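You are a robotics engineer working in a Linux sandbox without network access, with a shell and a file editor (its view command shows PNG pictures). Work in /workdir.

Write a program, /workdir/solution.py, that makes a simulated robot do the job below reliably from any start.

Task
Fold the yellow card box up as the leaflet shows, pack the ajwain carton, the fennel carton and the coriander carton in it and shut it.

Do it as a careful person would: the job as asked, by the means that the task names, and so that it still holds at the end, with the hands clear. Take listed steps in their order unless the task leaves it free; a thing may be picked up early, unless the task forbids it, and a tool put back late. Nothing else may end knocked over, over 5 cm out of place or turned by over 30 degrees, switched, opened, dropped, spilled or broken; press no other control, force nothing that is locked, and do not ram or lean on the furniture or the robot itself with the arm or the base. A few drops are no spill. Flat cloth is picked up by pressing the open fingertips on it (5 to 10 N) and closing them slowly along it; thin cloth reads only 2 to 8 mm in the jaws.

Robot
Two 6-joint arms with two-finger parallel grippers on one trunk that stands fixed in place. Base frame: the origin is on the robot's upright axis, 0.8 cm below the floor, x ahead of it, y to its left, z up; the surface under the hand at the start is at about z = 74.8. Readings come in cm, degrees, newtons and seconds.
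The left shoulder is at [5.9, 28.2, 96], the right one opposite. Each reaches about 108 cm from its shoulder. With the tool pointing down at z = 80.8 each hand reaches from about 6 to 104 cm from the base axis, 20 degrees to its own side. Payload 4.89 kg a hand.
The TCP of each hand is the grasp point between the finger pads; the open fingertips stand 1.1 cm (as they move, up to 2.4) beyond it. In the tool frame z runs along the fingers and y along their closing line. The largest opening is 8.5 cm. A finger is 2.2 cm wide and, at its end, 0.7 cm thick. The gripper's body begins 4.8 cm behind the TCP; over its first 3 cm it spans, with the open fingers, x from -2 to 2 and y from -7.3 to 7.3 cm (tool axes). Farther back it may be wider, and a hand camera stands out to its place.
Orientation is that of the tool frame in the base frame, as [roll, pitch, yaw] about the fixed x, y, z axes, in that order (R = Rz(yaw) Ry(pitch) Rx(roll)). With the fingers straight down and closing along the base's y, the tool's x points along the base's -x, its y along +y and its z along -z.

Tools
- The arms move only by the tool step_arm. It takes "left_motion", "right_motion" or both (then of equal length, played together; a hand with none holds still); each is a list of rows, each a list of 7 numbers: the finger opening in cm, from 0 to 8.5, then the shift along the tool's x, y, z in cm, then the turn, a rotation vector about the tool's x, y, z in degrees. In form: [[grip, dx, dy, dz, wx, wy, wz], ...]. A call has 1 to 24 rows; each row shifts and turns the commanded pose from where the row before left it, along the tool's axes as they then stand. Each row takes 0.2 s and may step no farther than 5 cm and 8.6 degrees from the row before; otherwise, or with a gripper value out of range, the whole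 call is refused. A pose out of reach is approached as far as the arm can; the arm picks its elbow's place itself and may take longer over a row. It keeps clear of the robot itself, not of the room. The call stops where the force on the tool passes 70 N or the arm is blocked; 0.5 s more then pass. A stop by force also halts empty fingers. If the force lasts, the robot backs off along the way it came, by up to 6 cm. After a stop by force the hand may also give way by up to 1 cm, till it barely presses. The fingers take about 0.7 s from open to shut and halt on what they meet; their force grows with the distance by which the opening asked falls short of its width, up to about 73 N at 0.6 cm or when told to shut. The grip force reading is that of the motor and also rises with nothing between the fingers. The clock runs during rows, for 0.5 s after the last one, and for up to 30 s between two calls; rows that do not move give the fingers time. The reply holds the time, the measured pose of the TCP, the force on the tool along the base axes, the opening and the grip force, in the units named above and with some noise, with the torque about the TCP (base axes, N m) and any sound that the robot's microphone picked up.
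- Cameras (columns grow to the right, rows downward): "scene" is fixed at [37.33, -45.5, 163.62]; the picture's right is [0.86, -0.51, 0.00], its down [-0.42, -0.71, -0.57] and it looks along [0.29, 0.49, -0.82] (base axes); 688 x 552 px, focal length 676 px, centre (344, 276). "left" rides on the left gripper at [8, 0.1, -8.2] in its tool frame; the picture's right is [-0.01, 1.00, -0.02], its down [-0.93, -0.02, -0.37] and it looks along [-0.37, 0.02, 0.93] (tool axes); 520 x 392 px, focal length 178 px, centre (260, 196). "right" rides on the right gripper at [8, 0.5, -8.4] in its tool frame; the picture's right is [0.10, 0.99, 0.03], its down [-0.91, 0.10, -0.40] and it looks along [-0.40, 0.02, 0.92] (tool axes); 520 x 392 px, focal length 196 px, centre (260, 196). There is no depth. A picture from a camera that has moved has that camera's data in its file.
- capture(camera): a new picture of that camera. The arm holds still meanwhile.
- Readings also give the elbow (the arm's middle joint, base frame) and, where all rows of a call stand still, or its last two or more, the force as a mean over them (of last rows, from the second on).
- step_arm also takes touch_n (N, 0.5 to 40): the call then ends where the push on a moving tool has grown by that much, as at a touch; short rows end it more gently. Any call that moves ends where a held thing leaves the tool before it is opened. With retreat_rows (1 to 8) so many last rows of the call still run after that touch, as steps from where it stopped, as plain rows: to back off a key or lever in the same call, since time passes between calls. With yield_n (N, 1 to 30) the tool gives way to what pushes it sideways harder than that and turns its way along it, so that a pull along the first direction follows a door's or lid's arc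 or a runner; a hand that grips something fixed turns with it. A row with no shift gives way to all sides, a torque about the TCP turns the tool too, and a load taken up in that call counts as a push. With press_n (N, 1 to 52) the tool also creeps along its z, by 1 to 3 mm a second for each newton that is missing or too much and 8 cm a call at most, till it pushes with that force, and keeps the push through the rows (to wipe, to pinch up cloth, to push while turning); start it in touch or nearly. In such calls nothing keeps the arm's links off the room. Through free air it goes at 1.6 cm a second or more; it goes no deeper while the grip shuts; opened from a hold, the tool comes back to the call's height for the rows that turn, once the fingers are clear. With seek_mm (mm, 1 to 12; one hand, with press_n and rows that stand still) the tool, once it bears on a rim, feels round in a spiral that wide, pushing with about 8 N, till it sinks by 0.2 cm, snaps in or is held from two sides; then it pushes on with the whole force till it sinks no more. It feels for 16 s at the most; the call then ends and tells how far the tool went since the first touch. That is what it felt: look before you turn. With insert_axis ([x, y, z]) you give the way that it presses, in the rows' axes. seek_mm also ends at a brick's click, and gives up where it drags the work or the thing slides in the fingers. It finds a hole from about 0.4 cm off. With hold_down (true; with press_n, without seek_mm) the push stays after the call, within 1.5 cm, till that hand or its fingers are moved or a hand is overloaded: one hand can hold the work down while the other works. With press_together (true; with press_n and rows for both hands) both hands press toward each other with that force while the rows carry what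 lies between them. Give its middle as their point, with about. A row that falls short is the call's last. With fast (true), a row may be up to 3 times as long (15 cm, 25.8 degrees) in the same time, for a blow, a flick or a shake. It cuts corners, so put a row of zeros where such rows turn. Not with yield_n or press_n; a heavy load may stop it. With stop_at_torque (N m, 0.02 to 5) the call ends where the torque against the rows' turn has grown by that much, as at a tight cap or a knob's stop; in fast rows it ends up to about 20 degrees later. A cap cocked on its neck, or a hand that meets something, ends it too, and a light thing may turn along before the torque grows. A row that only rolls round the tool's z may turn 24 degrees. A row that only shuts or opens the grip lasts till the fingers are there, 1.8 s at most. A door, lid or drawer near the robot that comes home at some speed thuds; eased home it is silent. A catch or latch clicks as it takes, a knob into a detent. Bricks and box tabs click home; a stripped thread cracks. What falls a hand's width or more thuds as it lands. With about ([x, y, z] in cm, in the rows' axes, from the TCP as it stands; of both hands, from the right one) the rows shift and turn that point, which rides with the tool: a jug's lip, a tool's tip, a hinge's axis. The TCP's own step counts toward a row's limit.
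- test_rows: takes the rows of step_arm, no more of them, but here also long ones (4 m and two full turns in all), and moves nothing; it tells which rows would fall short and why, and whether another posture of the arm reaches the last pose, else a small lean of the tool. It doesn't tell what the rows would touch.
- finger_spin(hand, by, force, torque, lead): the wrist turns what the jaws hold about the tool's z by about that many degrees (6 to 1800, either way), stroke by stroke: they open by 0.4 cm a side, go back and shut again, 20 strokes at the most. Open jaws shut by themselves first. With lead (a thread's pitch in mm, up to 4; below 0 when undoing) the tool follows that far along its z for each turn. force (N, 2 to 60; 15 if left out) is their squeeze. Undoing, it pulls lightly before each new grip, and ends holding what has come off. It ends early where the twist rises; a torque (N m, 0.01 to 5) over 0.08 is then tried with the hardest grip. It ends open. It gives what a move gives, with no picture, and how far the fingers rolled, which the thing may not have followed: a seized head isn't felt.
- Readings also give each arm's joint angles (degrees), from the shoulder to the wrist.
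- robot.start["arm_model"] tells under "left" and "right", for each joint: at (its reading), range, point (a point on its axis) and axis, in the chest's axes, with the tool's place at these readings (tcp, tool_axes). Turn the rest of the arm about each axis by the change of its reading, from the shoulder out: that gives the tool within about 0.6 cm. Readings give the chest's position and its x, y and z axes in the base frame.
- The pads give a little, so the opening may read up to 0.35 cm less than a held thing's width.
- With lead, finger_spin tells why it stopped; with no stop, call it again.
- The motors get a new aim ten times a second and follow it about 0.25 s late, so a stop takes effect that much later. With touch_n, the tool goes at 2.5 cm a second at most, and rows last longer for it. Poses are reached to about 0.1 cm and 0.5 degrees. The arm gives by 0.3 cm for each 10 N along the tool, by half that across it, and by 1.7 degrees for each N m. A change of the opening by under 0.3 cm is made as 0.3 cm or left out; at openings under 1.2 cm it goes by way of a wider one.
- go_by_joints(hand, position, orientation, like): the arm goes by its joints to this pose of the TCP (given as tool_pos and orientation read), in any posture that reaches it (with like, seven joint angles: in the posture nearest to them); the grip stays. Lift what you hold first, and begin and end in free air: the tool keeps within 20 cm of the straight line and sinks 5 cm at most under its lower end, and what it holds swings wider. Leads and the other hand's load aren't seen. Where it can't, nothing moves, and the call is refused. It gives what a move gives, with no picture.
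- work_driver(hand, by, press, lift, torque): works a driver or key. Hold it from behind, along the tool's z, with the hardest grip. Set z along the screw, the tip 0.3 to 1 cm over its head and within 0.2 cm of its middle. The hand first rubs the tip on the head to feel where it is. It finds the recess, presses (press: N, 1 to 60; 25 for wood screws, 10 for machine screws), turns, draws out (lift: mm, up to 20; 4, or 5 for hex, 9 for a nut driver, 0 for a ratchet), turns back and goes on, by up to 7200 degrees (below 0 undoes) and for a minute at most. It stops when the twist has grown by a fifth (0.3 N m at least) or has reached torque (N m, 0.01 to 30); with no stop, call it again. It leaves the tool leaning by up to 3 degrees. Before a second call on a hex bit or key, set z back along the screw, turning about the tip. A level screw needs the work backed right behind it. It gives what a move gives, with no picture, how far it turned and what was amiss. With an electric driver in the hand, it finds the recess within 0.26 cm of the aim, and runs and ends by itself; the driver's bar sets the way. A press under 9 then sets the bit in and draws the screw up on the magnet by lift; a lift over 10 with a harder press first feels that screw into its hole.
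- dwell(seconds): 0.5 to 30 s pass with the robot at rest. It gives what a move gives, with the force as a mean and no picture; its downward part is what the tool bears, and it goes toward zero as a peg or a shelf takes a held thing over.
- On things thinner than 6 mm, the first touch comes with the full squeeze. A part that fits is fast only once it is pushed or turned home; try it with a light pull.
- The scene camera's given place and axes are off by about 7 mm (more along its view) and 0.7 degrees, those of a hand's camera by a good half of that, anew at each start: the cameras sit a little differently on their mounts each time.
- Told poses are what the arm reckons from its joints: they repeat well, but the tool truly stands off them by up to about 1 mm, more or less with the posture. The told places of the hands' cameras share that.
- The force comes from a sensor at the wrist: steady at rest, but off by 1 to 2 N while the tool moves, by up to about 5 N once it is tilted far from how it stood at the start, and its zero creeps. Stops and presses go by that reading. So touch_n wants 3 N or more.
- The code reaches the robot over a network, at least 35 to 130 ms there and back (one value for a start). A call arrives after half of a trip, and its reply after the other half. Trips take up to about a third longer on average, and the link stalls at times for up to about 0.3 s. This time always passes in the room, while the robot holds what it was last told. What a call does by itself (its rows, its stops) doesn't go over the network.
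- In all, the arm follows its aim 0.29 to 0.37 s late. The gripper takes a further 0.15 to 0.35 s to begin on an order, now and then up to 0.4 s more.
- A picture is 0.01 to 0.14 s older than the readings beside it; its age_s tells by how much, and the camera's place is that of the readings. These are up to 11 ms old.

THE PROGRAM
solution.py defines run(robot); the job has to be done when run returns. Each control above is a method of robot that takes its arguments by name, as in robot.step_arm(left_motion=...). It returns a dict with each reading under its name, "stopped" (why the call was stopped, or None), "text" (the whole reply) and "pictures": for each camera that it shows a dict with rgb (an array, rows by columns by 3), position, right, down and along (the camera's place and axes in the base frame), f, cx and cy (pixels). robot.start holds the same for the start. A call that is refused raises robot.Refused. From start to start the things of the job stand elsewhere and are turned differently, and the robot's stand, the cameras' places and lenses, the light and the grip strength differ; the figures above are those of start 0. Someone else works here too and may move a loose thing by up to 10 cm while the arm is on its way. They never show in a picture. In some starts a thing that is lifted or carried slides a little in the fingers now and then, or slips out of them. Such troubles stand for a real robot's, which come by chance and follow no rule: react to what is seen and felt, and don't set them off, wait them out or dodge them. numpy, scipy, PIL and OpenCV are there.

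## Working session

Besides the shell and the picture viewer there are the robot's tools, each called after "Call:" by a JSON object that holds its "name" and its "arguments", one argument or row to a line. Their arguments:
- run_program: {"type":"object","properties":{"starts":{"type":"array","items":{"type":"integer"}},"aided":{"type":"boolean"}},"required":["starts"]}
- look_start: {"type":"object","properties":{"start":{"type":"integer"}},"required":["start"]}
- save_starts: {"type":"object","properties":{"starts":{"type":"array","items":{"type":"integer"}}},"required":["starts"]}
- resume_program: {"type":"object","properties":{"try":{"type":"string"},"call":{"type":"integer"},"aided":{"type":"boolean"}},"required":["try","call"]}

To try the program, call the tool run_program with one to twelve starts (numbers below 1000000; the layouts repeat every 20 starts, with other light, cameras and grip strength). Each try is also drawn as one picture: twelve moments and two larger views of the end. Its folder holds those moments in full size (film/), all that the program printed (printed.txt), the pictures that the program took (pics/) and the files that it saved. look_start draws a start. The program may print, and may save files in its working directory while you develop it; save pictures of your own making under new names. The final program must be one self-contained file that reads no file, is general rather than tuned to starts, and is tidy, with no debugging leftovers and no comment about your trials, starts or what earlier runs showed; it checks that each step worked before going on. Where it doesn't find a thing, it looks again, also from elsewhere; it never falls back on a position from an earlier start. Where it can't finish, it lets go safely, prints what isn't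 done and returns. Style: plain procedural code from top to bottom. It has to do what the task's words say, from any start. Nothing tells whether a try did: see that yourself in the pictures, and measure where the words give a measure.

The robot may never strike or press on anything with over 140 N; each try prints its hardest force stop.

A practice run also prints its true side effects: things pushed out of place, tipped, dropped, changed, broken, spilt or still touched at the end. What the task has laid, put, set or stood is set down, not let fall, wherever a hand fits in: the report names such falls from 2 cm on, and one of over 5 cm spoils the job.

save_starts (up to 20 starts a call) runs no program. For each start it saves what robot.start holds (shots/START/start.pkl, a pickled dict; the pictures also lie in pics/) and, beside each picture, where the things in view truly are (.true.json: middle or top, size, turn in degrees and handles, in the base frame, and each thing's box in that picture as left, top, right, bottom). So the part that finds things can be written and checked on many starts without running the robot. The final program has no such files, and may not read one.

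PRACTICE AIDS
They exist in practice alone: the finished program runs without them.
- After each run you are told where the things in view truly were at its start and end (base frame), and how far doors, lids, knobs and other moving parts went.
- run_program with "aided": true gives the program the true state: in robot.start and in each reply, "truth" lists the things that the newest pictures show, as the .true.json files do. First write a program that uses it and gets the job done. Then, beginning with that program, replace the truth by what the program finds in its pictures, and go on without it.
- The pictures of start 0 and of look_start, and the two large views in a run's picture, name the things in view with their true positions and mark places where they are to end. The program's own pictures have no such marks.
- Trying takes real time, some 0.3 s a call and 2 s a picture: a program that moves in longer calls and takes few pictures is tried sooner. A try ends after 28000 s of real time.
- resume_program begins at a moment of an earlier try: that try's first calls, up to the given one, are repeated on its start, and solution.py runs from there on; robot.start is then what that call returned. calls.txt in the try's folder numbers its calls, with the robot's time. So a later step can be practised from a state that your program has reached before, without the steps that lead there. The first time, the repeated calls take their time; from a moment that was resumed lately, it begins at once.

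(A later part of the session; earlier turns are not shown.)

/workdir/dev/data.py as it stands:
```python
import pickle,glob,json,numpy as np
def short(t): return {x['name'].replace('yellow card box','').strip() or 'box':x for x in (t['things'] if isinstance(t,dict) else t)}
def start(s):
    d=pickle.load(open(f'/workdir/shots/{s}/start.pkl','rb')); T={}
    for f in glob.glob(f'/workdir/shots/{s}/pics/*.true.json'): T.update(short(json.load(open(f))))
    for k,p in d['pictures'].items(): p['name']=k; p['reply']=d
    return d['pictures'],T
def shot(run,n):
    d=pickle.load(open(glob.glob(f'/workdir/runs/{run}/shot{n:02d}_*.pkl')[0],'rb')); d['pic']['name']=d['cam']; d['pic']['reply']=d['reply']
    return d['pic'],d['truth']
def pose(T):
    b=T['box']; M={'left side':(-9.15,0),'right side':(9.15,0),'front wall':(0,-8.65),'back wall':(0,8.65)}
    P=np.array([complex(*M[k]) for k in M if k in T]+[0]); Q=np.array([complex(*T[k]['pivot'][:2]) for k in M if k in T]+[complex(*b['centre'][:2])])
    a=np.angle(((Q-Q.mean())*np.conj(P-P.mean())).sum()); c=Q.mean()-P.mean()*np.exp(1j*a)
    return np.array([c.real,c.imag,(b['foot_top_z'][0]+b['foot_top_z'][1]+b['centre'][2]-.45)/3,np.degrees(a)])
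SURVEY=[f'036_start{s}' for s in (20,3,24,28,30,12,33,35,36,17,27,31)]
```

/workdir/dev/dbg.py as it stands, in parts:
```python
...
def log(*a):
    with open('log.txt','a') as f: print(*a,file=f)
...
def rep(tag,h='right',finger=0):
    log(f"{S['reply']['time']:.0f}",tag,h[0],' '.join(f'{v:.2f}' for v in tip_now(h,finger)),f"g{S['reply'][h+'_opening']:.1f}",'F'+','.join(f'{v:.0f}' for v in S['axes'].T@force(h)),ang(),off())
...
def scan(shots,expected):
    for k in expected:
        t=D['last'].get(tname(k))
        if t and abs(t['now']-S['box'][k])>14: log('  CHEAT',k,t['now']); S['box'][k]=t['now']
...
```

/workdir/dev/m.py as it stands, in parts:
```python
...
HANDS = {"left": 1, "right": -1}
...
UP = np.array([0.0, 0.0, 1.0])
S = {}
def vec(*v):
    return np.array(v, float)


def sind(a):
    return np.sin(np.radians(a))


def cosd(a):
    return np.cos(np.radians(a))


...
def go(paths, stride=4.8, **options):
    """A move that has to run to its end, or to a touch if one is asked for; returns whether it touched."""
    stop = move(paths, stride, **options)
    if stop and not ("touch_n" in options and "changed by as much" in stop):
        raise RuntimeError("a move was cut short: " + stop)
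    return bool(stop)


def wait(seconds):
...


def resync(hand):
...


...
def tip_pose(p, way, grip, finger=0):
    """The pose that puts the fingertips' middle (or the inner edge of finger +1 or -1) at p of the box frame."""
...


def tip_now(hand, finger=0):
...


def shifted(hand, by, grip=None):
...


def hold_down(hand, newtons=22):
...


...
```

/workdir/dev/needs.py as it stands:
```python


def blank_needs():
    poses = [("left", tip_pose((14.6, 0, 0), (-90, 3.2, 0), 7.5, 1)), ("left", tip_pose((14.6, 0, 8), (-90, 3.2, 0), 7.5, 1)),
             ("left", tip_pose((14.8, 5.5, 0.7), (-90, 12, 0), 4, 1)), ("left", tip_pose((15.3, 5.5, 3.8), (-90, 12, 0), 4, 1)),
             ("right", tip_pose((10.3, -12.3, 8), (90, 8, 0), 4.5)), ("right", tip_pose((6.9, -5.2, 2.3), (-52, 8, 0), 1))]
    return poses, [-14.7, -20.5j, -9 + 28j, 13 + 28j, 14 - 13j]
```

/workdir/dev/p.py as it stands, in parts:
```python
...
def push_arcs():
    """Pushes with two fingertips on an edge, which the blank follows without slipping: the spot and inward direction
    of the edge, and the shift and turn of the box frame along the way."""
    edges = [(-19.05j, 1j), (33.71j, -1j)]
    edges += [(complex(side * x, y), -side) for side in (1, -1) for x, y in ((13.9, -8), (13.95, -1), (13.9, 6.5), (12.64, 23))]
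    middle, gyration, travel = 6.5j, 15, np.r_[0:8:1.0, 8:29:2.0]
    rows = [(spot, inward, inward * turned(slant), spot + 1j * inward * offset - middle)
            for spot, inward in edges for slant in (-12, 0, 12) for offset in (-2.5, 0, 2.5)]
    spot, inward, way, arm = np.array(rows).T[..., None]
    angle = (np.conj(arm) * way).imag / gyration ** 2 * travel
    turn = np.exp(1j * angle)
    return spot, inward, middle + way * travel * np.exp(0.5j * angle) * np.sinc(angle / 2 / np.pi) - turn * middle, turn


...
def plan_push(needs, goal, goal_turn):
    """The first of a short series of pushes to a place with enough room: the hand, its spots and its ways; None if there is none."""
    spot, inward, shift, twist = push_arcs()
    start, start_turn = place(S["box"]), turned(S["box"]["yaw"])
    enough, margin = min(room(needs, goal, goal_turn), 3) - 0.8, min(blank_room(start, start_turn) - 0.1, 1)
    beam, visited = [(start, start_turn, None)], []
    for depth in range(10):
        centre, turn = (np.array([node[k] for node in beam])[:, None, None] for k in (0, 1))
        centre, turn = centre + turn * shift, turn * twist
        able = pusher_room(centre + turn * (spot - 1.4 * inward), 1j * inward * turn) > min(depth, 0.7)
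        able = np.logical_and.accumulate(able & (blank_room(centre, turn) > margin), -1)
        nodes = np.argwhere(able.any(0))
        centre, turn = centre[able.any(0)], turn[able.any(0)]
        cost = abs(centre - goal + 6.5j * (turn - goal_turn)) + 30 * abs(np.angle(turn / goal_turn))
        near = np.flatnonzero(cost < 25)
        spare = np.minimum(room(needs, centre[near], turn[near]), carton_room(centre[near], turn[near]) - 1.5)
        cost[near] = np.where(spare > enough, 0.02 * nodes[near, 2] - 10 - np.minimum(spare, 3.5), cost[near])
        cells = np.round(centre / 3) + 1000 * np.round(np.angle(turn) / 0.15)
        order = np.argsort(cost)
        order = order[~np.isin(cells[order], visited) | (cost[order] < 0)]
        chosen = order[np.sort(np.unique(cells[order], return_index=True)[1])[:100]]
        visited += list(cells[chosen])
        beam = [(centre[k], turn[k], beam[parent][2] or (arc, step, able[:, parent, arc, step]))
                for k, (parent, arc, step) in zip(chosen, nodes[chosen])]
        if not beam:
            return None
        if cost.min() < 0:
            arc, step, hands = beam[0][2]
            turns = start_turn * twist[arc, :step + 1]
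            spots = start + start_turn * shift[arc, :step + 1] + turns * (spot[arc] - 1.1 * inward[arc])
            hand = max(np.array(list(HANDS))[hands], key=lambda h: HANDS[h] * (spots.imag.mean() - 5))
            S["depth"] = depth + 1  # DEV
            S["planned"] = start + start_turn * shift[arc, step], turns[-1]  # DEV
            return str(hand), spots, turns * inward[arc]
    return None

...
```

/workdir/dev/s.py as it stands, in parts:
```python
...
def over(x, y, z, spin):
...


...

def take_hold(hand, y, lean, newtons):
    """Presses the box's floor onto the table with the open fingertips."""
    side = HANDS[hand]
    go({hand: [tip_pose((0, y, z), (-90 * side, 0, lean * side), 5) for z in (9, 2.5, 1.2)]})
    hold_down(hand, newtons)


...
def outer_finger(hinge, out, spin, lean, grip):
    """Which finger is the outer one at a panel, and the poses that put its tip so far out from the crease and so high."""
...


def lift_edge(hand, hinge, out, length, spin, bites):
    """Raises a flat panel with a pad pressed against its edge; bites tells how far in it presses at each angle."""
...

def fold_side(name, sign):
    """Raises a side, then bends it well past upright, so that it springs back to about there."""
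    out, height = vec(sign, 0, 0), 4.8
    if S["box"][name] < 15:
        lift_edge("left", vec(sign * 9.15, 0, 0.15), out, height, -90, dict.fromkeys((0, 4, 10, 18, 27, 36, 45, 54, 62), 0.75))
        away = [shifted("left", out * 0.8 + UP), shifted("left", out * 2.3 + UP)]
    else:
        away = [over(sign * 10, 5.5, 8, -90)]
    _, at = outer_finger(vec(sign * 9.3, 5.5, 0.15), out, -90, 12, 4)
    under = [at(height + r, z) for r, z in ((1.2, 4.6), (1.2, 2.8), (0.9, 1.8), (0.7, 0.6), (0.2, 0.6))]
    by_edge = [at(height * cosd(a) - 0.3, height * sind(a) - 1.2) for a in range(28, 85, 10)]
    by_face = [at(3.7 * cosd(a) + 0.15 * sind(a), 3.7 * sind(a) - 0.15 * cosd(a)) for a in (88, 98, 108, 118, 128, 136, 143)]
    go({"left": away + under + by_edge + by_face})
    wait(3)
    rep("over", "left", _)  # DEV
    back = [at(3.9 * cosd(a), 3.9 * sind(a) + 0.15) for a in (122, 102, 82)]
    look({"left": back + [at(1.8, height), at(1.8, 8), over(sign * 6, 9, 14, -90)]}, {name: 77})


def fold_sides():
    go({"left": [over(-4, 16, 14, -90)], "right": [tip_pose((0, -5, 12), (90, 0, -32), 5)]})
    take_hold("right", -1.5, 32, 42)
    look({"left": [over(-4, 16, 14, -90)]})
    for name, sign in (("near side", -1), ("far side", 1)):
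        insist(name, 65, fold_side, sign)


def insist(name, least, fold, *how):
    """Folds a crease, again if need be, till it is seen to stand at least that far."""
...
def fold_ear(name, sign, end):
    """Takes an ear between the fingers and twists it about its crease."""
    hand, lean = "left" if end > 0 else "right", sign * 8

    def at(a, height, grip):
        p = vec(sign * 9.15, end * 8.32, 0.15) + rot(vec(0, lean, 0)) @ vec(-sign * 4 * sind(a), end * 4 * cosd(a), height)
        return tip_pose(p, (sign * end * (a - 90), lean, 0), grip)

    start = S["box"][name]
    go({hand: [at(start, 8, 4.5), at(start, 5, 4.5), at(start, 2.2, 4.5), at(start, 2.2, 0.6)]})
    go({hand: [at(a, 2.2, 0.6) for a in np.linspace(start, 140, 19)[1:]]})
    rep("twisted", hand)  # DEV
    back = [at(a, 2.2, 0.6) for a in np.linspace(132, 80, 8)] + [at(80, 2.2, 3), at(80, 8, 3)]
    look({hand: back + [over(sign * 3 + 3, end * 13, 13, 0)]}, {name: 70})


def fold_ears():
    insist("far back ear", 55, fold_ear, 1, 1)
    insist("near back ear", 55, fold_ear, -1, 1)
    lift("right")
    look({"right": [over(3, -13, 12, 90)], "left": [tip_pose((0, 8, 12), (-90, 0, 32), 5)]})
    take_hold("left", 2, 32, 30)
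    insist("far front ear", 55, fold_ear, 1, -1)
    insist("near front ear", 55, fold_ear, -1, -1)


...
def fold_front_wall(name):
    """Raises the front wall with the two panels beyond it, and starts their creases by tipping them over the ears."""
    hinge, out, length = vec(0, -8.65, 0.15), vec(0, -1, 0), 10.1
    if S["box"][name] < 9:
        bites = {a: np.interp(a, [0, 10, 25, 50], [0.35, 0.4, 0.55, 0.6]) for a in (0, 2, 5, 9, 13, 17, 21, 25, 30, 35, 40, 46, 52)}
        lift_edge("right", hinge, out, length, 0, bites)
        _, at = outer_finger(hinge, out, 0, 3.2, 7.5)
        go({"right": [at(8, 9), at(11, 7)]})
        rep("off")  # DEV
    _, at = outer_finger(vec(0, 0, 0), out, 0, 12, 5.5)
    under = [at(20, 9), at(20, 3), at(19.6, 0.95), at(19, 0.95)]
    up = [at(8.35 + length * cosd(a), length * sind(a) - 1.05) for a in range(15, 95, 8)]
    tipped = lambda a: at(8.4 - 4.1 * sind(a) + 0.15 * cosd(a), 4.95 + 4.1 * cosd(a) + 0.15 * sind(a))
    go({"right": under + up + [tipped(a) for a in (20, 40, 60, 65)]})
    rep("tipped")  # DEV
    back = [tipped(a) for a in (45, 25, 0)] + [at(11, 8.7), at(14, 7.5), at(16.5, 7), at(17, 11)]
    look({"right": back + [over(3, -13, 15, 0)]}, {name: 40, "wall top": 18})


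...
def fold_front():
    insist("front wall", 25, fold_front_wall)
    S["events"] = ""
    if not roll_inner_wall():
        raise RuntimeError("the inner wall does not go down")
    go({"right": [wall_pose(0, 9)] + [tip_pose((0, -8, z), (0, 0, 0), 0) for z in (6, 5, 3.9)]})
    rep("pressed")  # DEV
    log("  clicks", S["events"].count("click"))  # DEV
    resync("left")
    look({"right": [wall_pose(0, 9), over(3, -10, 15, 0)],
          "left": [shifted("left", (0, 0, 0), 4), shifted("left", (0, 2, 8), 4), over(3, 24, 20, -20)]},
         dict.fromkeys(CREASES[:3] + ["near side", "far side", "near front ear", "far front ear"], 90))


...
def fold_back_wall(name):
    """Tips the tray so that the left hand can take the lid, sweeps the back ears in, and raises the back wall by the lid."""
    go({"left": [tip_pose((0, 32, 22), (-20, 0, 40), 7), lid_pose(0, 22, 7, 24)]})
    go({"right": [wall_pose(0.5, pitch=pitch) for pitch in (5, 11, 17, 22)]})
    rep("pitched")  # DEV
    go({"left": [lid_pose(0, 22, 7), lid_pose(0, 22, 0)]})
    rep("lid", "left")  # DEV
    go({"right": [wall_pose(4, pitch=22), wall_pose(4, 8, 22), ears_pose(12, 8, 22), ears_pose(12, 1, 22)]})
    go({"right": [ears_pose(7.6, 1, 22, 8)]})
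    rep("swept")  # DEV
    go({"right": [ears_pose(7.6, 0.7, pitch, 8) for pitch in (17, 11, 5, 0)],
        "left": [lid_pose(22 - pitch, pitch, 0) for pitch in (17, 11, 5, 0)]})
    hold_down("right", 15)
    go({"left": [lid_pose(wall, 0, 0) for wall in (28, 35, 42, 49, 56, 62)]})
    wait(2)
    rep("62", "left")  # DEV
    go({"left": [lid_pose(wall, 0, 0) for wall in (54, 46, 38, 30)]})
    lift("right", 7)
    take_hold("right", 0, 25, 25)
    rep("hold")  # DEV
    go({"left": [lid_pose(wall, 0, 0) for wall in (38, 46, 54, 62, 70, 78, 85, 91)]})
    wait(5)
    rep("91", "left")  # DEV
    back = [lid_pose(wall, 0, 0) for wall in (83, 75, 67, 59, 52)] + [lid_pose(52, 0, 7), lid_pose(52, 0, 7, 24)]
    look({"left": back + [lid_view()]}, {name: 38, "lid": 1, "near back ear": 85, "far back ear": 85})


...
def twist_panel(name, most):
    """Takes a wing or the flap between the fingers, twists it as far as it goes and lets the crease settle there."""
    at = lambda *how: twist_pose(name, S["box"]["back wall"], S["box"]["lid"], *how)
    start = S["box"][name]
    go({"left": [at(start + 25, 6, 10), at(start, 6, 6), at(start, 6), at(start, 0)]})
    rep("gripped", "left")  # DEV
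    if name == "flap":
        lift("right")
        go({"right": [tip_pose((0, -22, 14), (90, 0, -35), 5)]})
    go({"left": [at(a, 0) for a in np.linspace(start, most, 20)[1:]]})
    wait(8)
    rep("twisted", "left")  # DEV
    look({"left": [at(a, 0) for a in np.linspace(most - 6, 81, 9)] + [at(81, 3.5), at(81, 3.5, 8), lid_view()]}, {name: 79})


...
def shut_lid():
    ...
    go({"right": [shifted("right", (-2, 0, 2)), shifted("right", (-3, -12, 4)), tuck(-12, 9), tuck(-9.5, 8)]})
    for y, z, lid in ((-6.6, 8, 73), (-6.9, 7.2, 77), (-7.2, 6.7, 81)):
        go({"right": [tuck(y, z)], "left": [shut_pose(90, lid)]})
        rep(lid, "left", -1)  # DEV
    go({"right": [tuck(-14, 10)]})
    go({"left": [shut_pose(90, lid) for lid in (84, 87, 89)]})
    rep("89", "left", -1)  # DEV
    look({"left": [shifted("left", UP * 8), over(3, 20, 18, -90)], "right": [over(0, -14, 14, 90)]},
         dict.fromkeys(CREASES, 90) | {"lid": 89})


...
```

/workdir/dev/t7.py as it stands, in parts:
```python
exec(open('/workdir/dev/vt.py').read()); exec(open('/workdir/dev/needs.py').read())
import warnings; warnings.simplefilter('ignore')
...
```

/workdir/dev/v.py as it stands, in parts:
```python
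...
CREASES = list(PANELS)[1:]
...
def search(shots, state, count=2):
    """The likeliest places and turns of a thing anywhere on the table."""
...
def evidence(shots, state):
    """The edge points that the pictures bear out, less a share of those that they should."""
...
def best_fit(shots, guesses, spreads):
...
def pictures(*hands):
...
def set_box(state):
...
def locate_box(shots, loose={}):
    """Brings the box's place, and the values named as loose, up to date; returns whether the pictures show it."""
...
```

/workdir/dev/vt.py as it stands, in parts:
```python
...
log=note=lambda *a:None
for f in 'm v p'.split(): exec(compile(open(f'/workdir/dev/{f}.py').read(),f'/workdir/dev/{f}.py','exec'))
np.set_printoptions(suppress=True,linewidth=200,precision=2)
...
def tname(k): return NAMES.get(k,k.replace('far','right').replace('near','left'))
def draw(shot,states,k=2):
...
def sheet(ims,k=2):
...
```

Call:
{"name": "run_program", "arguments": {
  "starts": [3,28],
  "aided": true
}}

```text
start 3: the program ran to its end; ended at 174 s after 118 calls; force stops 0; side effects: seed box is still touched; picture: runs/038_start3/film.png
truly, at the start (base frame, cm): yellow card box middle [75.7, 17.5, 74.8], turned 4.0 degrees; ajwain carton middle [57.1, -14.6, 75.8], turned 77.0 degrees; yellow card box inside top [75.7, 17.6, 75.0], turned 4.0 degrees; fennel carton middle [68.4, -11.8, 75.8], turned -6.0 degrees; coriander carton middle [90.4, -15.9, 75.8], turned -146.0 degrees; yellow card box left back ear middle [63.5, 27.8, 74.8], turned to 0.0 degrees (shut 90.0, open 0.0); yellow card box left side middle [64.2, 16.8, 74.8], turned to 0.0 degrees (shut 90.0, open 0.0); yellow card box left front ear middle [64.9, 5.5, 74.8], turned to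 -0.0 degrees (shut 90.0, open 0.0); yellow card box left lid wing middle [63.8, 38.7, 74.8], turned to 0.0 degrees (shut 90.0, open 0.0); yellow card box inner wall middle [76.8, 1.0, 74.8], turned to 0.0 degrees (shut 90.0, open 0.0); yellow card box back wall middle [75.0, 28.5, 74.8], turned to -0.0 degrees (shut 90.0, open 0.0); yellow card box wall top middle [76.6, 3.7, 74.8], turned to -0.0 degrees (shut 90.0, open 0.0); yellow card box front wall middle [76.4, 6.4, 74.8], turned to -0.0 degrees (shut 90.0, open 0.0); yellow card box lid middle [74.4, 39.1, 74.8], turned to 0.0 degrees (shut 90.0, open 0.0)
truly, at the end (base frame, cm): yellow card box middle [72.1, 10.4, 74.8], turned -3.0 degrees; yellow card box inside top [72.1, 10.6, 75.0], turned -3.0 degrees; coriander carton middle [90.4, -15.9, 75.8], turned -146.0 degrees; yellow card box front wall middle [71.6, -0.6, 74.8], turned to 0.1 degrees (shut 90.0, open 0.0); yellow card box left side middle [62.5, 10.9, 77.2], turned to 79.3 degrees (shut 90.0, open 0.0); yellow card box right side middle [82.0, 10.0, 77.1], turned to 71.4 degrees (shut 90.0, open 0.0); yellow card box wall top middle [71.5, -3.4, 74.8], turned to -0.0 degrees (shut 90.0, open 0.0); yellow card box left front ear middle [62.0, -0.4, 77.2], turned to -0.2 degrees (shut 90.0, open 0.0); yellow card box right back ear middle [82.5, 21.0, 77.1], turned to 0.0 degrees (shut 90.0, open 0.0); yellow card box right front ear middle [81.5, -1.2, 77.1], turned to 0.0 degrees (shut 90.0, open 0.0); yellow card box back wall middle [72.6, 21.5, 74.8], turned to 0.0 degrees (shut 90.0, open 0.0); yellow card box inner wall middle [71.4, -6.1, 74.8], turned to -0.0 degrees (shut 90.0, open 0.0); yellow card box left back ear middle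 [63.0, 21.9, 77.2], turned to -0.2 degrees (shut 90.0, open 0.0); yellow card box right lid wing middle [83.6, 31.9, 74.8], turned to 0.0 degrees (shut 90.0, open 0.0); yellow card box lid middle [73.1, 32.0, 74.8], turned to -0.0 degrees (shut 90.0, open 0.0); yellow card box left lid wing middle [62.5, 32.8, 74.8], turned to 0.0 degrees (shut 90.0, open 0.0)
truly, parts that move: yellow card box left back ear turns from 90 (shut) to 0 (open) degrees: 0 at the start, -0.2 to 0 on the way, -0.2 at the end; yellow card box left side turns from 90 (shut) to 0 (open) degrees: 0 at the start, 0 to 134.2 on the way, 79.3 at the end; yellow card box left front ear turns from 90 (shut) to 0 (open) degrees: -0 at the start, -0.2 to -0 on the way, -0.2 at the end; yellow card box left lid wing turns from 90 (shut) to 0 (open) degrees: 0 at the start, 0 to 0 on the way, 0 at the end; yellow card box inner wall turns from 90 (shut) to 0 (open) degrees: 0 at the start, 0 to 0 on the way, -0 at the end; yellow card box back wall turns from 90 (shut) to 0 (open) degrees: -0 at the start, -0 to -0 on the way, 0 at the end; yellow card box wall top turns from 90 (shut) to 0 (open) degrees: -0 at the start, -0 to -0 on the way, -0 at the end; yellow card box front wall turns from 90 (shut) to 0 (open) degrees: -0 at the start, -0 to 0.1 on the way, 0.1 at the end

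start 28: the program ran to its end; ended at 258 s after 175 calls; force stops 0; side effects: seed box is still touched; picture: runs/038_start28/film.png
truly, at the start (base frame, cm): yellow card box middle [57.6, 18.3, 73.7], turned 58.0 degrees; ajwain carton middle [72.4, -4.1, 74.8], turned 128.0 degrees; yellow card box inside top [57.5, 18.4, 73.9], turned 58.0 degrees; fennel carton middle [55.9, -20.1, 74.8], turned -97.0 degrees; coriander carton middle [58.6, -6.3, 74.8], turned -120.0 degrees; yellow card box right side middle [63.7, 28.1, 73.7], turned to 0.0 degrees (shut 90.0, open 0.0); yellow card box right front ear middle [73.3, 22.2, 73.7], turned to -0.0 degrees (shut 90.0, open 0.0); leaflet middle [93.5, 34.9, 86.8], turned -89.0 degrees; yellow card box right back ear middle [54.3, 33.9, 73.7], turned to 0.0 degrees (shut 90.0, open 0.0); yellow card box front wall middle [67.1, 12.5, 73.7], turned to -0.0 degrees (shut 90.0, open 0.0); yellow card box wall top middle [69.4, 11.0, 73.7], turned to -0.0 degrees (shut 90.0, open 0.0); yellow card box inner wall middle [71.7, 9.6, 73.7], turned to -0.0 degrees (shut 90.0, open 0.0); yellow card box back wall middle [48.2, 24.1, 73.7], turned to -0.0 degrees (shut 90.0, open 0.0); yellow card box right lid wing middle [44.5, 38.8, 73.7], turned to 0.0 degrees (shut 90.0, open 0.0); yellow card box left front ear middle [61.1, 2.6, 73.7], turned to -0.0 degrees (shut 90.0, open 0.0); yellow card box lid middle [39.2, 29.6, 73.7], turned to -0.0 degrees (shut 90.0, open 0.0)
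truly, at the end (base frame, cm): yellow card box middle [58.7, 24.7, 73.7], turned -2.0 degrees; ajwain carton middle [72.4, -4.1, 74.8], turned 128.0 degrees; yellow card box inside top [58.7, 24.9, 73.9], turned -2.0 degrees; fennel carton middle [55.9, -20.1, 74.8], turned -97.0 degrees; coriander carton middle [58.6, -6.3, 74.8], turned -120.0 degrees; yellow card box front wall middle [58.3, 13.6, 73.7], turned to 0.0 degrees (shut 90.0, open 0.0); yellow card box right side middle [68.4, 24.4, 76.1], turned to 76.9 degrees (shut 90.0, open 0.0); yellow card box left side middle [49.0, 25.1, 76.1], turned to 77.0 degrees (shut 90.0, open 0.0); yellow card box wall top middle [58.2, 10.9, 73.7], turned to -0.0 degrees (shut 90.0, open 0.0); yellow card box right front ear middle [68.1, 13.1, 76.1], turned to -1.1 degrees (shut 90.0, open 0.0); yellow card box left front ear middle [48.6, 13.8, 76.1], turned to -1.0 degrees (shut 90.0, open 0.0); yellow card box right back ear middle [68.8, 35.4, 76.1], turned to -1.1 degrees (shut 90.0, open 0.0); yellow card box back wall middle [59.1, 35.8, 73.7], turned to 0.0 degrees (shut 90.0, open 0.0); yellow card box inner wall middle [58.1, 8.2, 73.7], turned to 0.0 degrees (shut 90.0, open 0.0); yellow card box left back ear middle [49.4, 36.1, 76.1], turned to -1.0 degrees (shut 90.0, open 0.0); yellow card box right lid wing middle [70.0, 46.3, 73.7], turned to 0.0 degrees (shut 90.0, open 0.0)
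truly, parts that move: yellow card box right side turns from 90 (shut) to 0 (open) degrees: 0 at the start, 0 to 136 on the way, 76.9 at the end; yellow card box right front ear turns from 90 (shut) to 0 (open) degrees: -0 at the start, -3.1 to 0.1 on the way, -1.1 at the end; yellow card box right back ear turns from 90 (shut) to 0 (open) degrees: 0 at the start, -3.1 to 0.1 on the way, -1.1 at the end; yellow card box front wall turns from 90 (shut) to 0 (open) degrees: -0 at the start, -0 to 0.1 on the way, 0 at the end; yellow card box wall top turns from 90 (shut) to 0 (open) degrees: -0 at the start, -0 to -0 on the way, -0 at the end; yellow card box inner wall turns from 90 (shut) to 0 (open) degrees: -0 at the start, -0 to -0 on the way, 0 at the end; yellow card box back wall turns from 90 (shut) to 0 (open) degrees: -0 at the start, -0 to -0 on the way, 0 at the end; yellow card box right lid wing turns from 90 (shut) to 0 (open) degrees: 0 at the start, 0 to 0 on the way, 0 at the end
```

```bash
cd /workdir && for d in runs/038*; do echo $d; cut -c1-200 $d/log.txt; done
```

```text
runs/038_start28
== 0 find the things t=0.0
6 look1 box a0.94 at 57.7,18.4,58 err 0.0 0.1 -0.4 0.1
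16 look2 ajwain a0.80 at 72.6,-4.0,-52 w4.00 err 0.2 0.1 -0 w3.7 tilt0
16 look3 fennel a0.89 at 55.9,-20.0,-98 w4.01 err -0.0 0.1 -1 w3.7 tilt0
16 look4 coriander a0.83 at 58.6,-6.3,-120 w4.10 err -0.0 -0.0 -0 w3.7 tilt0
18 look5 box a0.91 at 57.7,18.3,58 err 0.0 0.1 0.0 0.0
== 1 bring the blank within reach t=17.6
  room -20.1 3.0 (57+23j) 12
23 look6 box a0.89 at 57.6,18.2,59 err -0.1 -0.1 0.0 0.4
  planned (60.9+47.1j) 88 4 left
39 look7 box a0.95 at 62.2,47.1,88 err -0.0 -0.0 0.0 0.1
  room -34.8 3.2 (55+29j) -2
45 look8 box a0.91 at 62.2,47.1,88 err -0.0 -0.0 0.0 0.2
  planned (61.6+42.9j) 76 3 left
55 look9 box a0.95 at 61.5,42.7,78 err -0.0 0.0 0.0 0.2
  room -30.2 3.2 (55+29j) -2
60 look10 box a0.92 at 61.5,42.7,78 err -0.0 0.0 0.0 0.2
  planned (54.2+29.5j) 29 2 left
73 look11 box a0.94 at 53.0,29.0,40 err 0.0 0.0 0.0 -0.0
  room -11.1 3.1 (55.5+27j) 4
77 look12 box a0.85 at 53.0,29.0,40 err -0.0 -0.0 0.0 0.1
  planned (60.2+54.7j) 90 3 left
95 look13 box a0.95 at 61.2,54.8,88 err -0.0 -0.0 0.0 0.1
  room -38.7 3.2 (55+29j) -2
100 look14 box a0.92 at 61.1,54.8,88 err -0.1 -0.0 0.0 0.2
  planned (54+38.5j) 29 2 left
114 look15 box a0.95 at 52.7,37.5,43 err 0.1 0.0 0.0 0.1
  room -12.7 3.2 (55+29j) -2
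118 look16 box a0.89 at 52.5,37.5,43 err -0.1 -0.0 0.0 0.2
  planned (61.5+45.8j) 63 3 left
129 look17 box a0.96 at 59.9,46.7,63 err -0.0 -0.0 0.0 0.1
  room -28.3 3.2 (55+29j) -2
134 look18 box a0.93 at 59.9,46.7,63 err -0.0 0.0 0.0 0.2
  planned (53.5+38j) 28 2 left
145 look19 box a0.97 at 52.7,37.2,36 err 0.0 -0.0 0.0 0.0
  room -10.5 3.2 (55+29j) -2
150 look20 box a0.88 at 52.6,37.2,36 err -0.1 0.0 0.0 0.2
  planned (58.2+43.6j) 40 3 left
160 look21 box a0.95 at 58.4,43.1,40 err -0.0 -0.0 0.0 0.1
  room -19.8 3.2 (55+29j) -2
165 look22 box a0.92 at 58.5,43.5,41 err 0.1 0.3 0.0 0.3
  planned (64.4+25j) -1 2 left
182 look23 box a0.92 at 65.1,25.1,10 err -0.0 0.1 0.0 0.2
  room -3.5 3.1 (58+23j) 10
186 look24 box a0.90 at 65.1,25.1,10 err 0.0 0.1 0.0 0.1
  planned (58.7+24.7j) -3 1 left
196 look25 box a0.95 at 58.6,24.7,-2 err -0.0 0.1 0.0 0.2
  room 3.7 4.0 (58+25j) -2
== 2 study t=195.7
209 look26 box a0.89 at 58.6,24.7,-2 err 0.0 0.0 0.0 0.1
== 3 fold the sides t=209.4
218 look27 box a0.90 at 58.6,24.7,-2 err 0.0 0.0 0.0 0.0
222 table l -14.69 0.03 0.06 g7.5 F-0,-0,0  | -0.0 0.0 0.1
223 edge l -13.85 -0.08 0.03 g7.7 F-17,1,5  | -0.0 0.0 0.1
226 lifted l -11.60 -0.06 4.05 g7.7 F-15,2,14 ns=58 | 0.0 0.0 -0.0
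234 over l -6.48 5.45 2.74 g4.0 F-2,0,7 ns=135 | 0.0 0.0 -0.0
238 look28 box a0.90 at 58.6,24.7,-2 err -0.1 -0.0 0.0 -0.4 ns79/77
242 table l 14.64 -0.11 0.05 g7.5 F-1,-0,2 ns=77 | 0.1 0.0 0.4
244 edge l 14.00 0.02 0.38 g7.7 F19,-1,-0 fs=4 | 0.1 0.0 0.4
246 lifted l 11.58 0.02 4.24 g7.7 F9,-2,6 fs=61 | 0.1 0.0 0.4
254 over l 6.61 5.54 2.81 g4.0 F2,-2,6 fs=135 | 0.1 0.0 0.4
258 look29 box a0.87 at 58.7,24.7,-2 err -0.0 0.0 0.0 -0.2 fs76/77
== done t=258.2
fs=77 ns=77
runs/038_start3
== 0 find the things t=0.0
6 look1 box a0.93 at 75.6,17.5,4 err -0.1 0.0 -0.2 -0.1
16 look2 ajwain a0.74 at 57.2,-14.6,-103 w3.97 err 0.1 0.0 0 w4.0 tilt0
16 look3 fennel a0.85 at 68.4,-11.5,-6 w3.76 err 0.0 0.3 0 w4.0 tilt0
16 look4 coriander a0.84 at 90.3,-15.8,-148 w4.11 err -0.1 0.1 -2 w4.0 tilt0
18 look5 box a0.95 at 75.6,17.5,4 err -0.2 0.0 0.0 -0.2
== 1 bring the blank within reach t=18.4
  room -6.4 1.8 (72+9j) 0
23 look6 ajwain a0.92 at 57.0,-14.5,-103 w4.03 err -0.1 0.1 0 w4.0 tilt0
  near ajwain 0.81
  grip 4.03 0.0
  grip 3.99 0.1
  grip 3.95 1.6
  carried 1.5
41 look7 ajwain a0.94 at 71.8,-33.8,-7 w4.08 err 0.0 0.1 0 w4.0 tilt0
44 look8 box a0.95 at 75.6,17.5,3 err -0.1 -0.0 0.0 -0.1
  room -6.3 1.8 (72+9j) 0
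48 look9 fennel a0.94 at 68.4,-11.6,-6 w4.00 err -0.0 0.2 0 w4.0 tilt0
  near fennel 0.83
  grip 3.99 0.4
  grip 3.95 0.4
  grip 3.91 3.2
  carried 3.5
66 look10 fennel a0.94 at 59.2,-33.8,-7 w4.02 err 0.1 0.2 0 w4.0 tilt0
69 look11 box a0.94 at 75.6,17.5,3 err -0.1 -0.0 0.0 -0.1
  room -6.3 1.8 (72+9j) 0
74 look12 box a0.92 at 75.6,17.6,3 err -0.1 0.2 0.0 -0.1
  planned (75.3+10.5j) -1 2 left
85 look13 box a0.95 at 75.0,10.4,-1 err -0.1 0.0 0.0 -0.3
  room -1.2 1.8 (72+9j) 0
90 look14 box a0.84 at 75.2,10.4,-1 err 0.1 0.1 0.0 -0.2
  planned (72.1+9.8j) -1 1 left
100 look15 box a0.94 at 71.9,10.4,-3 err -0.1 -0.0 0.0 -0.2
  room 1.5 1.8 (72+9j) 0
== 2 study t=99.8
112 look16 box a0.90 at 72.0,10.4,-3 err -0.0 0.0 0.0 -0.1
== 3 fold the sides t=111.7
120 look17 box a0.83 at 72.1,10.5,-3 err -0.1 0.0 0.0 -0.2
124 table l -14.71 0.01 0.06 g7.6 F-1,-1,2  | 0.1 -0.0 0.2
126 edge l -13.60 0.02 0.05 g7.6 F-9,1,2  | 0.3 -0.0 0.1
128 lifted l -11.52 -0.03 3.58 g7.7 F-13,-1,6 ns=48 | 0.8 -0.1 0.1
137 over l -6.47 5.55 2.49 g4.0 F-1,0,0 ns=19 | 0.7 -0.1 0.2
141 look18 box a0.59 at 72.7,10.4,-3 err -0.2 0.1 0.0 -0.4 ns77/19
  CHEAT near side 19.3
149 over l -6.46 5.51 2.70 g4.0 F-2,-0,5 ns=134 | 0.2 -0.1 0.1
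153 look19 box a0.57 at 72.7,10.4,-3 err -0.2 0.1 0.0 -0.3 ns77/134
  CHEAT near side 134.0
157 table l 14.61 -0.11 0.04 g7.5 F-1,0,2  | 0.2 -0.1 0.3
159 edge l 13.60 0.13 0.15 g7.6 F9,-0,-1 ns=80 | -0.3 -0.0 0.6
162 lifted l 11.43 0.13 3.84 g7.7 F9,0,4 fs=52 | -0.6 -0.0 0.8
170 over l 6.56 5.50 2.80 g4.0 F1,0,4 fs=126 | -0.6 -0.0 0.6
174 look20 box a0.69 at 72.2,10.5,-3 err 0.0 0.1 0.0 0.0 fs72/71
== done t=174.1
fs=71 ns=79
```

```bash
cd /workdir && cat >> dev/vt.py <<'EOF'
def load(run,n):
    d=pickle.load(open(glob.glob(f'/workdir/runs/{run}/look{int(n):03d}.pkl')[0],'rb')); S.update(d['S'])
    for s in d['shots']: s['rgb']=s['rgb'].astype(np.float32)
    if d['after']['thing']=='box' and d['pose'] is not None:
        d['true']={**d['after'],**dict(zip(('x','y','_','yaw'),d['pose'])),**{k:d['T'][tname(k)]['now'] for k in CREASES if tname(k) in d['T']}}
    return d
EOF
cat > lk <<'EOF'
#!/usr/bin/env python3
# lk RUN start:look start:look ...
exec(open('/workdir/dev/vt.py').read()); ims=[]
for a in sys.argv[2:]:
    s,n=a.split(':'); d=load(f'{int(sys.argv[1]):03d}_start{s}',n)
    for sh in d['shots']: im=draw(sh,[d['after']],1); cv2.putText(im,a,(5,25),0,.7,(0,0,255),2); ims.append(im)
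sheet(ims,min(len(ims),3 if len(ims) in(5,6,9) else 4))
EOF
chmod +x lk; ./lk 38 3:17 3:18 3:19 3:20 28:28 28:29
```

```text
(no output)
```

View /workdir/v/a.png

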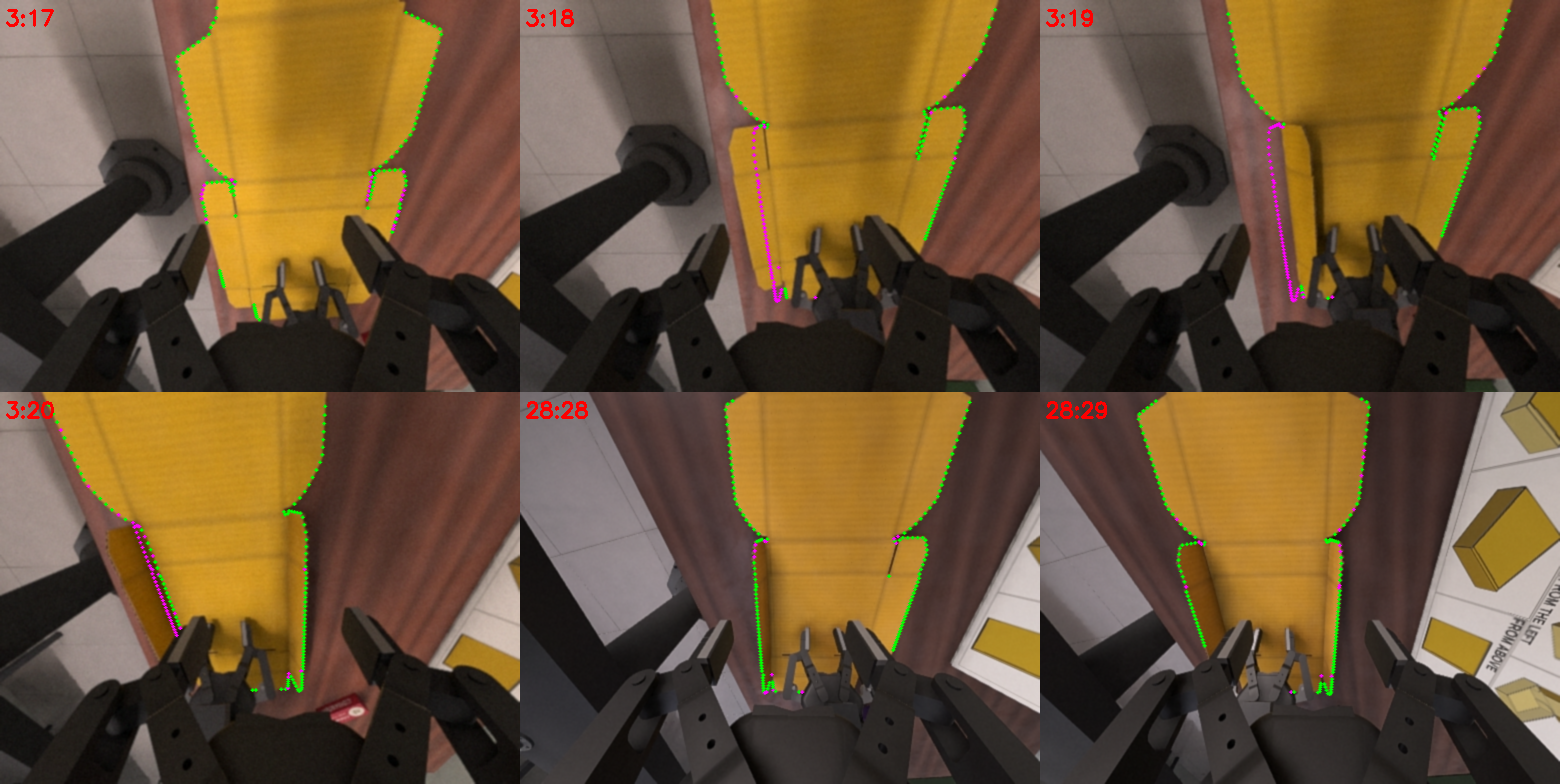

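```bash
cd /workdir && cat > ed.py <<'EOF'
def sub(f,*pairs):
    p=f'/workdir/dev/{f}.py'; s=open(p).read()
    for a,b in zip(pairs[::2],pairs[1::2]):
        assert s.count(a)==1,(s.count(a),a)
        s=s.replace(a,b)
    open(p,'w').write(s)
def fn(f,name,text):
    import re
    p=f'/workdir/dev/{f}.py'; s=open(p).read(); m=re.search(rf'^def {name}\(.*?(?=^def |\Z)',s,re.S|re.M)
    open(p,'w').write(s[:m.start()]+(text.strip('\n')+('\n\n\n' if m.end()<len(s) else '\n') if text else '')+s[m.end():])
EOF
python3 - <<'EOF'
from ed import *
sub('p','middle, gyration, travel = 6.5j, 15, np.r_[0:8:1.0, 8:29:2.0]','middle, gyration, travel = 7j, 17.5, np.r_[0:8:1.0, 8:29:2.0]',
'beam, visited = [(start, start_turn, None)], []','beam, visited = [(start, start_turn, 0, None)], []',
'''        cost[near] = np.where(spare > enough, 0.02 * nodes[near, 2] - 10 - np.minimum(spare, 3.5), cost[near])
''','''        cost[near] = np.where(spare > enough, -100 - 3 * np.minimum(spare, 3.5), cost[near])
        effort = np.array([node[2] for node in beam])[nodes[:, 0]] + 0.15 * nodes[:, 2]
        cost += effort
''',
'beam = [(centre[k], turn[k], beam[parent][2] or','beam = [(centre[k], turn[k], effort[k], beam[parent][3] or',
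'hands = beam[0][2]','hands = beam[0][3]')
fn('s','look','''
def look(paths, crease=None, expected={}):
    """Takes the hands along their paths and sees where the box is and how far the given crease stands."""
    go(paths)
    shots = pictures(*paths)
    set_box({**S["box"], **expected})
    loose = {name: 8 if name in expected else 3 for name in CREASES if S["box"][name] not in (0, 90)}
    if crease:
        spreads = {"x": 1, "y": 1, "yaw": 3, **loose}
        likely = best_fit(shots, [S["box"]], spreads)
        other = best_fit(shots, [{**S["box"], crease: angle} for angle in range(1, 136, 10)], spreads)
        log(f"  scan {crease} {likely[crease]:.0f}:{evidence(shots, likely):.0f} {other[crease]:.0f}:{evidence(shots, other):.0f}")  # DEV
        set_box(other if evidence(shots, other) > evidence(shots, likely) + 8 else likely)
    if not locate_box(shots, loose):
        raise RuntimeError("the box does not look as it should")
    scan(shots, expected)  # DEV
''')
fn('s','take_hold','''
def take_hold(hand, x, y, lean, newtons):
    """Presses the box's floor onto the table with the fingertips."""
    side = HANDS[hand]
    resync(hand)
    go({hand: [tip_pose((x, y, z), (-90 * side, 0, lean * side), 3) for z in (min(9, tip_now(hand)[2] + 2), 2.5, 1.2)]})
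    hold_down(hand, newtons)
''')
fn('s','fold_side','''
def raise_side(name, sign):
    out = vec(sign, 0, 0)
    take_hold("right", -1.3 * sign, -1.5, 32, 48)
    look({"left": [over(sign * 6, 11, 14, -90)]})
    lift_edge("left", vec(sign * 9.15, 0, 0.15), out, 4.8, -90, dict.fromkeys((0, 4, 10, 18, 27, 36, 45, 54, 62), 0.75))
    away = [shifted("left", out * 0.8 + UP), shifted("left", out * 2.3 + UP), shifted("left", out * 2 + UP * 5)]
    look({"left": away + [over(sign * 7, 8, 13, -90)]}, name, {name: 25})


def bend_side(name, sign):
    """Gets a finger under a raised side and bends it well past upright, so that it springs back to about there."""
    height = 4.8
    _, at = outer_finger(vec(sign * 9.3, 5.5, 0.15), vec(sign, 0, 0), -90, 12, 4)
    under = [at(height + r, z) for r, z in ((0, 8), (1.2, 4.6), (1.2, 2.8), (0.9, 1.8), (0.7, 0.5), (0.2, 0.5))]
    by_edge = [at(height * cosd(a) - 0.3, height * sind(a) - 1.4) for a in range(28, 85, 10)]
    by_face = [at(3.7 * cosd(a) + 0.15 * sind(a), 3.7 * sind(a) - 0.15 * cosd(a)) for a in (88, 98, 108, 118, 128, 136, 143)]
    go({"left": under + by_edge + by_face})
    wait(3)
    rep("over", "left", _)  # DEV
    back = [at(3.9 * cosd(a), 3.9 * sind(a) + 0.15) for a in (122, 102, 82)]
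    look({"left": back + [at(1.8, height), at(1.8, 8), over(sign * 4, 9, 14, -90)]}, name, {name: 77})
''')
fn('s','fold_sides','''
def fold_sides():
    for name, sign in (("near side", -1), ("far side", 1)):
        insist(name, 11, raise_side, sign)
        insist(name, 68, bend_side, sign)
''')
sub('s','take_hold("left", 2, 32, 30)','take_hold("left", 0, 2, 32, 40)','take_hold("right", 0, 25, 25)','take_hold("right", 0, 0, 25, 30)',
'13, 0)]}, {name: 70})','13, 0)]}, name, {name: 70})',']}, {name: 40,',']}, name, {name: 40,',']}, {name: 38,',']}, name, {name: 38,',']}, {name: 79}',']}, name, {name: 79}',
'         dict.fromkeys(CREASES[:3]','         None, dict.fromkeys(CREASES[:3]','         dict.fromkeys(CREASES, 90)','         "lid", dict.fromkeys(CREASES, 90)')
EOF
python3 dev/t7.py | cut -d'[' -f1,2; ./mk
```

```text
0 [ 68.  11. -12.] 3.0 
1 [62.  1. -3.] 2.4 
2 park fennel right park coriander right [67.  8.  4.] 2.6 
3 park ajwain right park fennel right l2:4 l1:8 [72.  9. -1.] 1.7 
4 park ajwain right l6:10 r6:6 l5:6 r4:5 l3:8 r2:14 l1:11 [63. 18.  1.] 4.1 
5 park ajwain right park fennel right l1:12 [65. 18. -0.] 2.1 
6 r1:12 [ 64.  20. -12.] 2.6 
7 l1:8 [65. 10. 11.] 3.7 
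8 park coriander right l5:17 l4:10 l3:10 l2:10 l1:10 [58. 22. 12.] 2.8 
9 l2:2 park ajwain right l2:2 l2:2 l1:7 [69.  7.  2.] 4.3 
10 park ajwain right park fennel right park coriander right l2:11 l1:18 [71. 14. -7.] 2.1 
11 l5:12 l4:4 l3:16 r2:7 r1:14 [ 58.  27. -11.] 2.8 
12 [69.  9. -5.] 1.5 
13 park coriander right l3:5 l2:7 l1:5 [63. 22. -7.] 3.5 
14 l4:8 l3:14 l2:10 l1:6 [65. 16. -7.] 3.4 
15 l2:6 l1:5 [62. 15. 11.] 1.7 
16 park ajwain right park coriander right l2:4 l1:13 [ 71.  16. -11.] 1.7 
17 l2:6 r1:9 [69.  0.  6.] 3.4 
18 park coriander right l1:4 [70.  5.  5.] 2.6 
19 park ajwain right park fennel right park coriander right l2:14 l1:5 [70.  5.  5.] 2.3 
```

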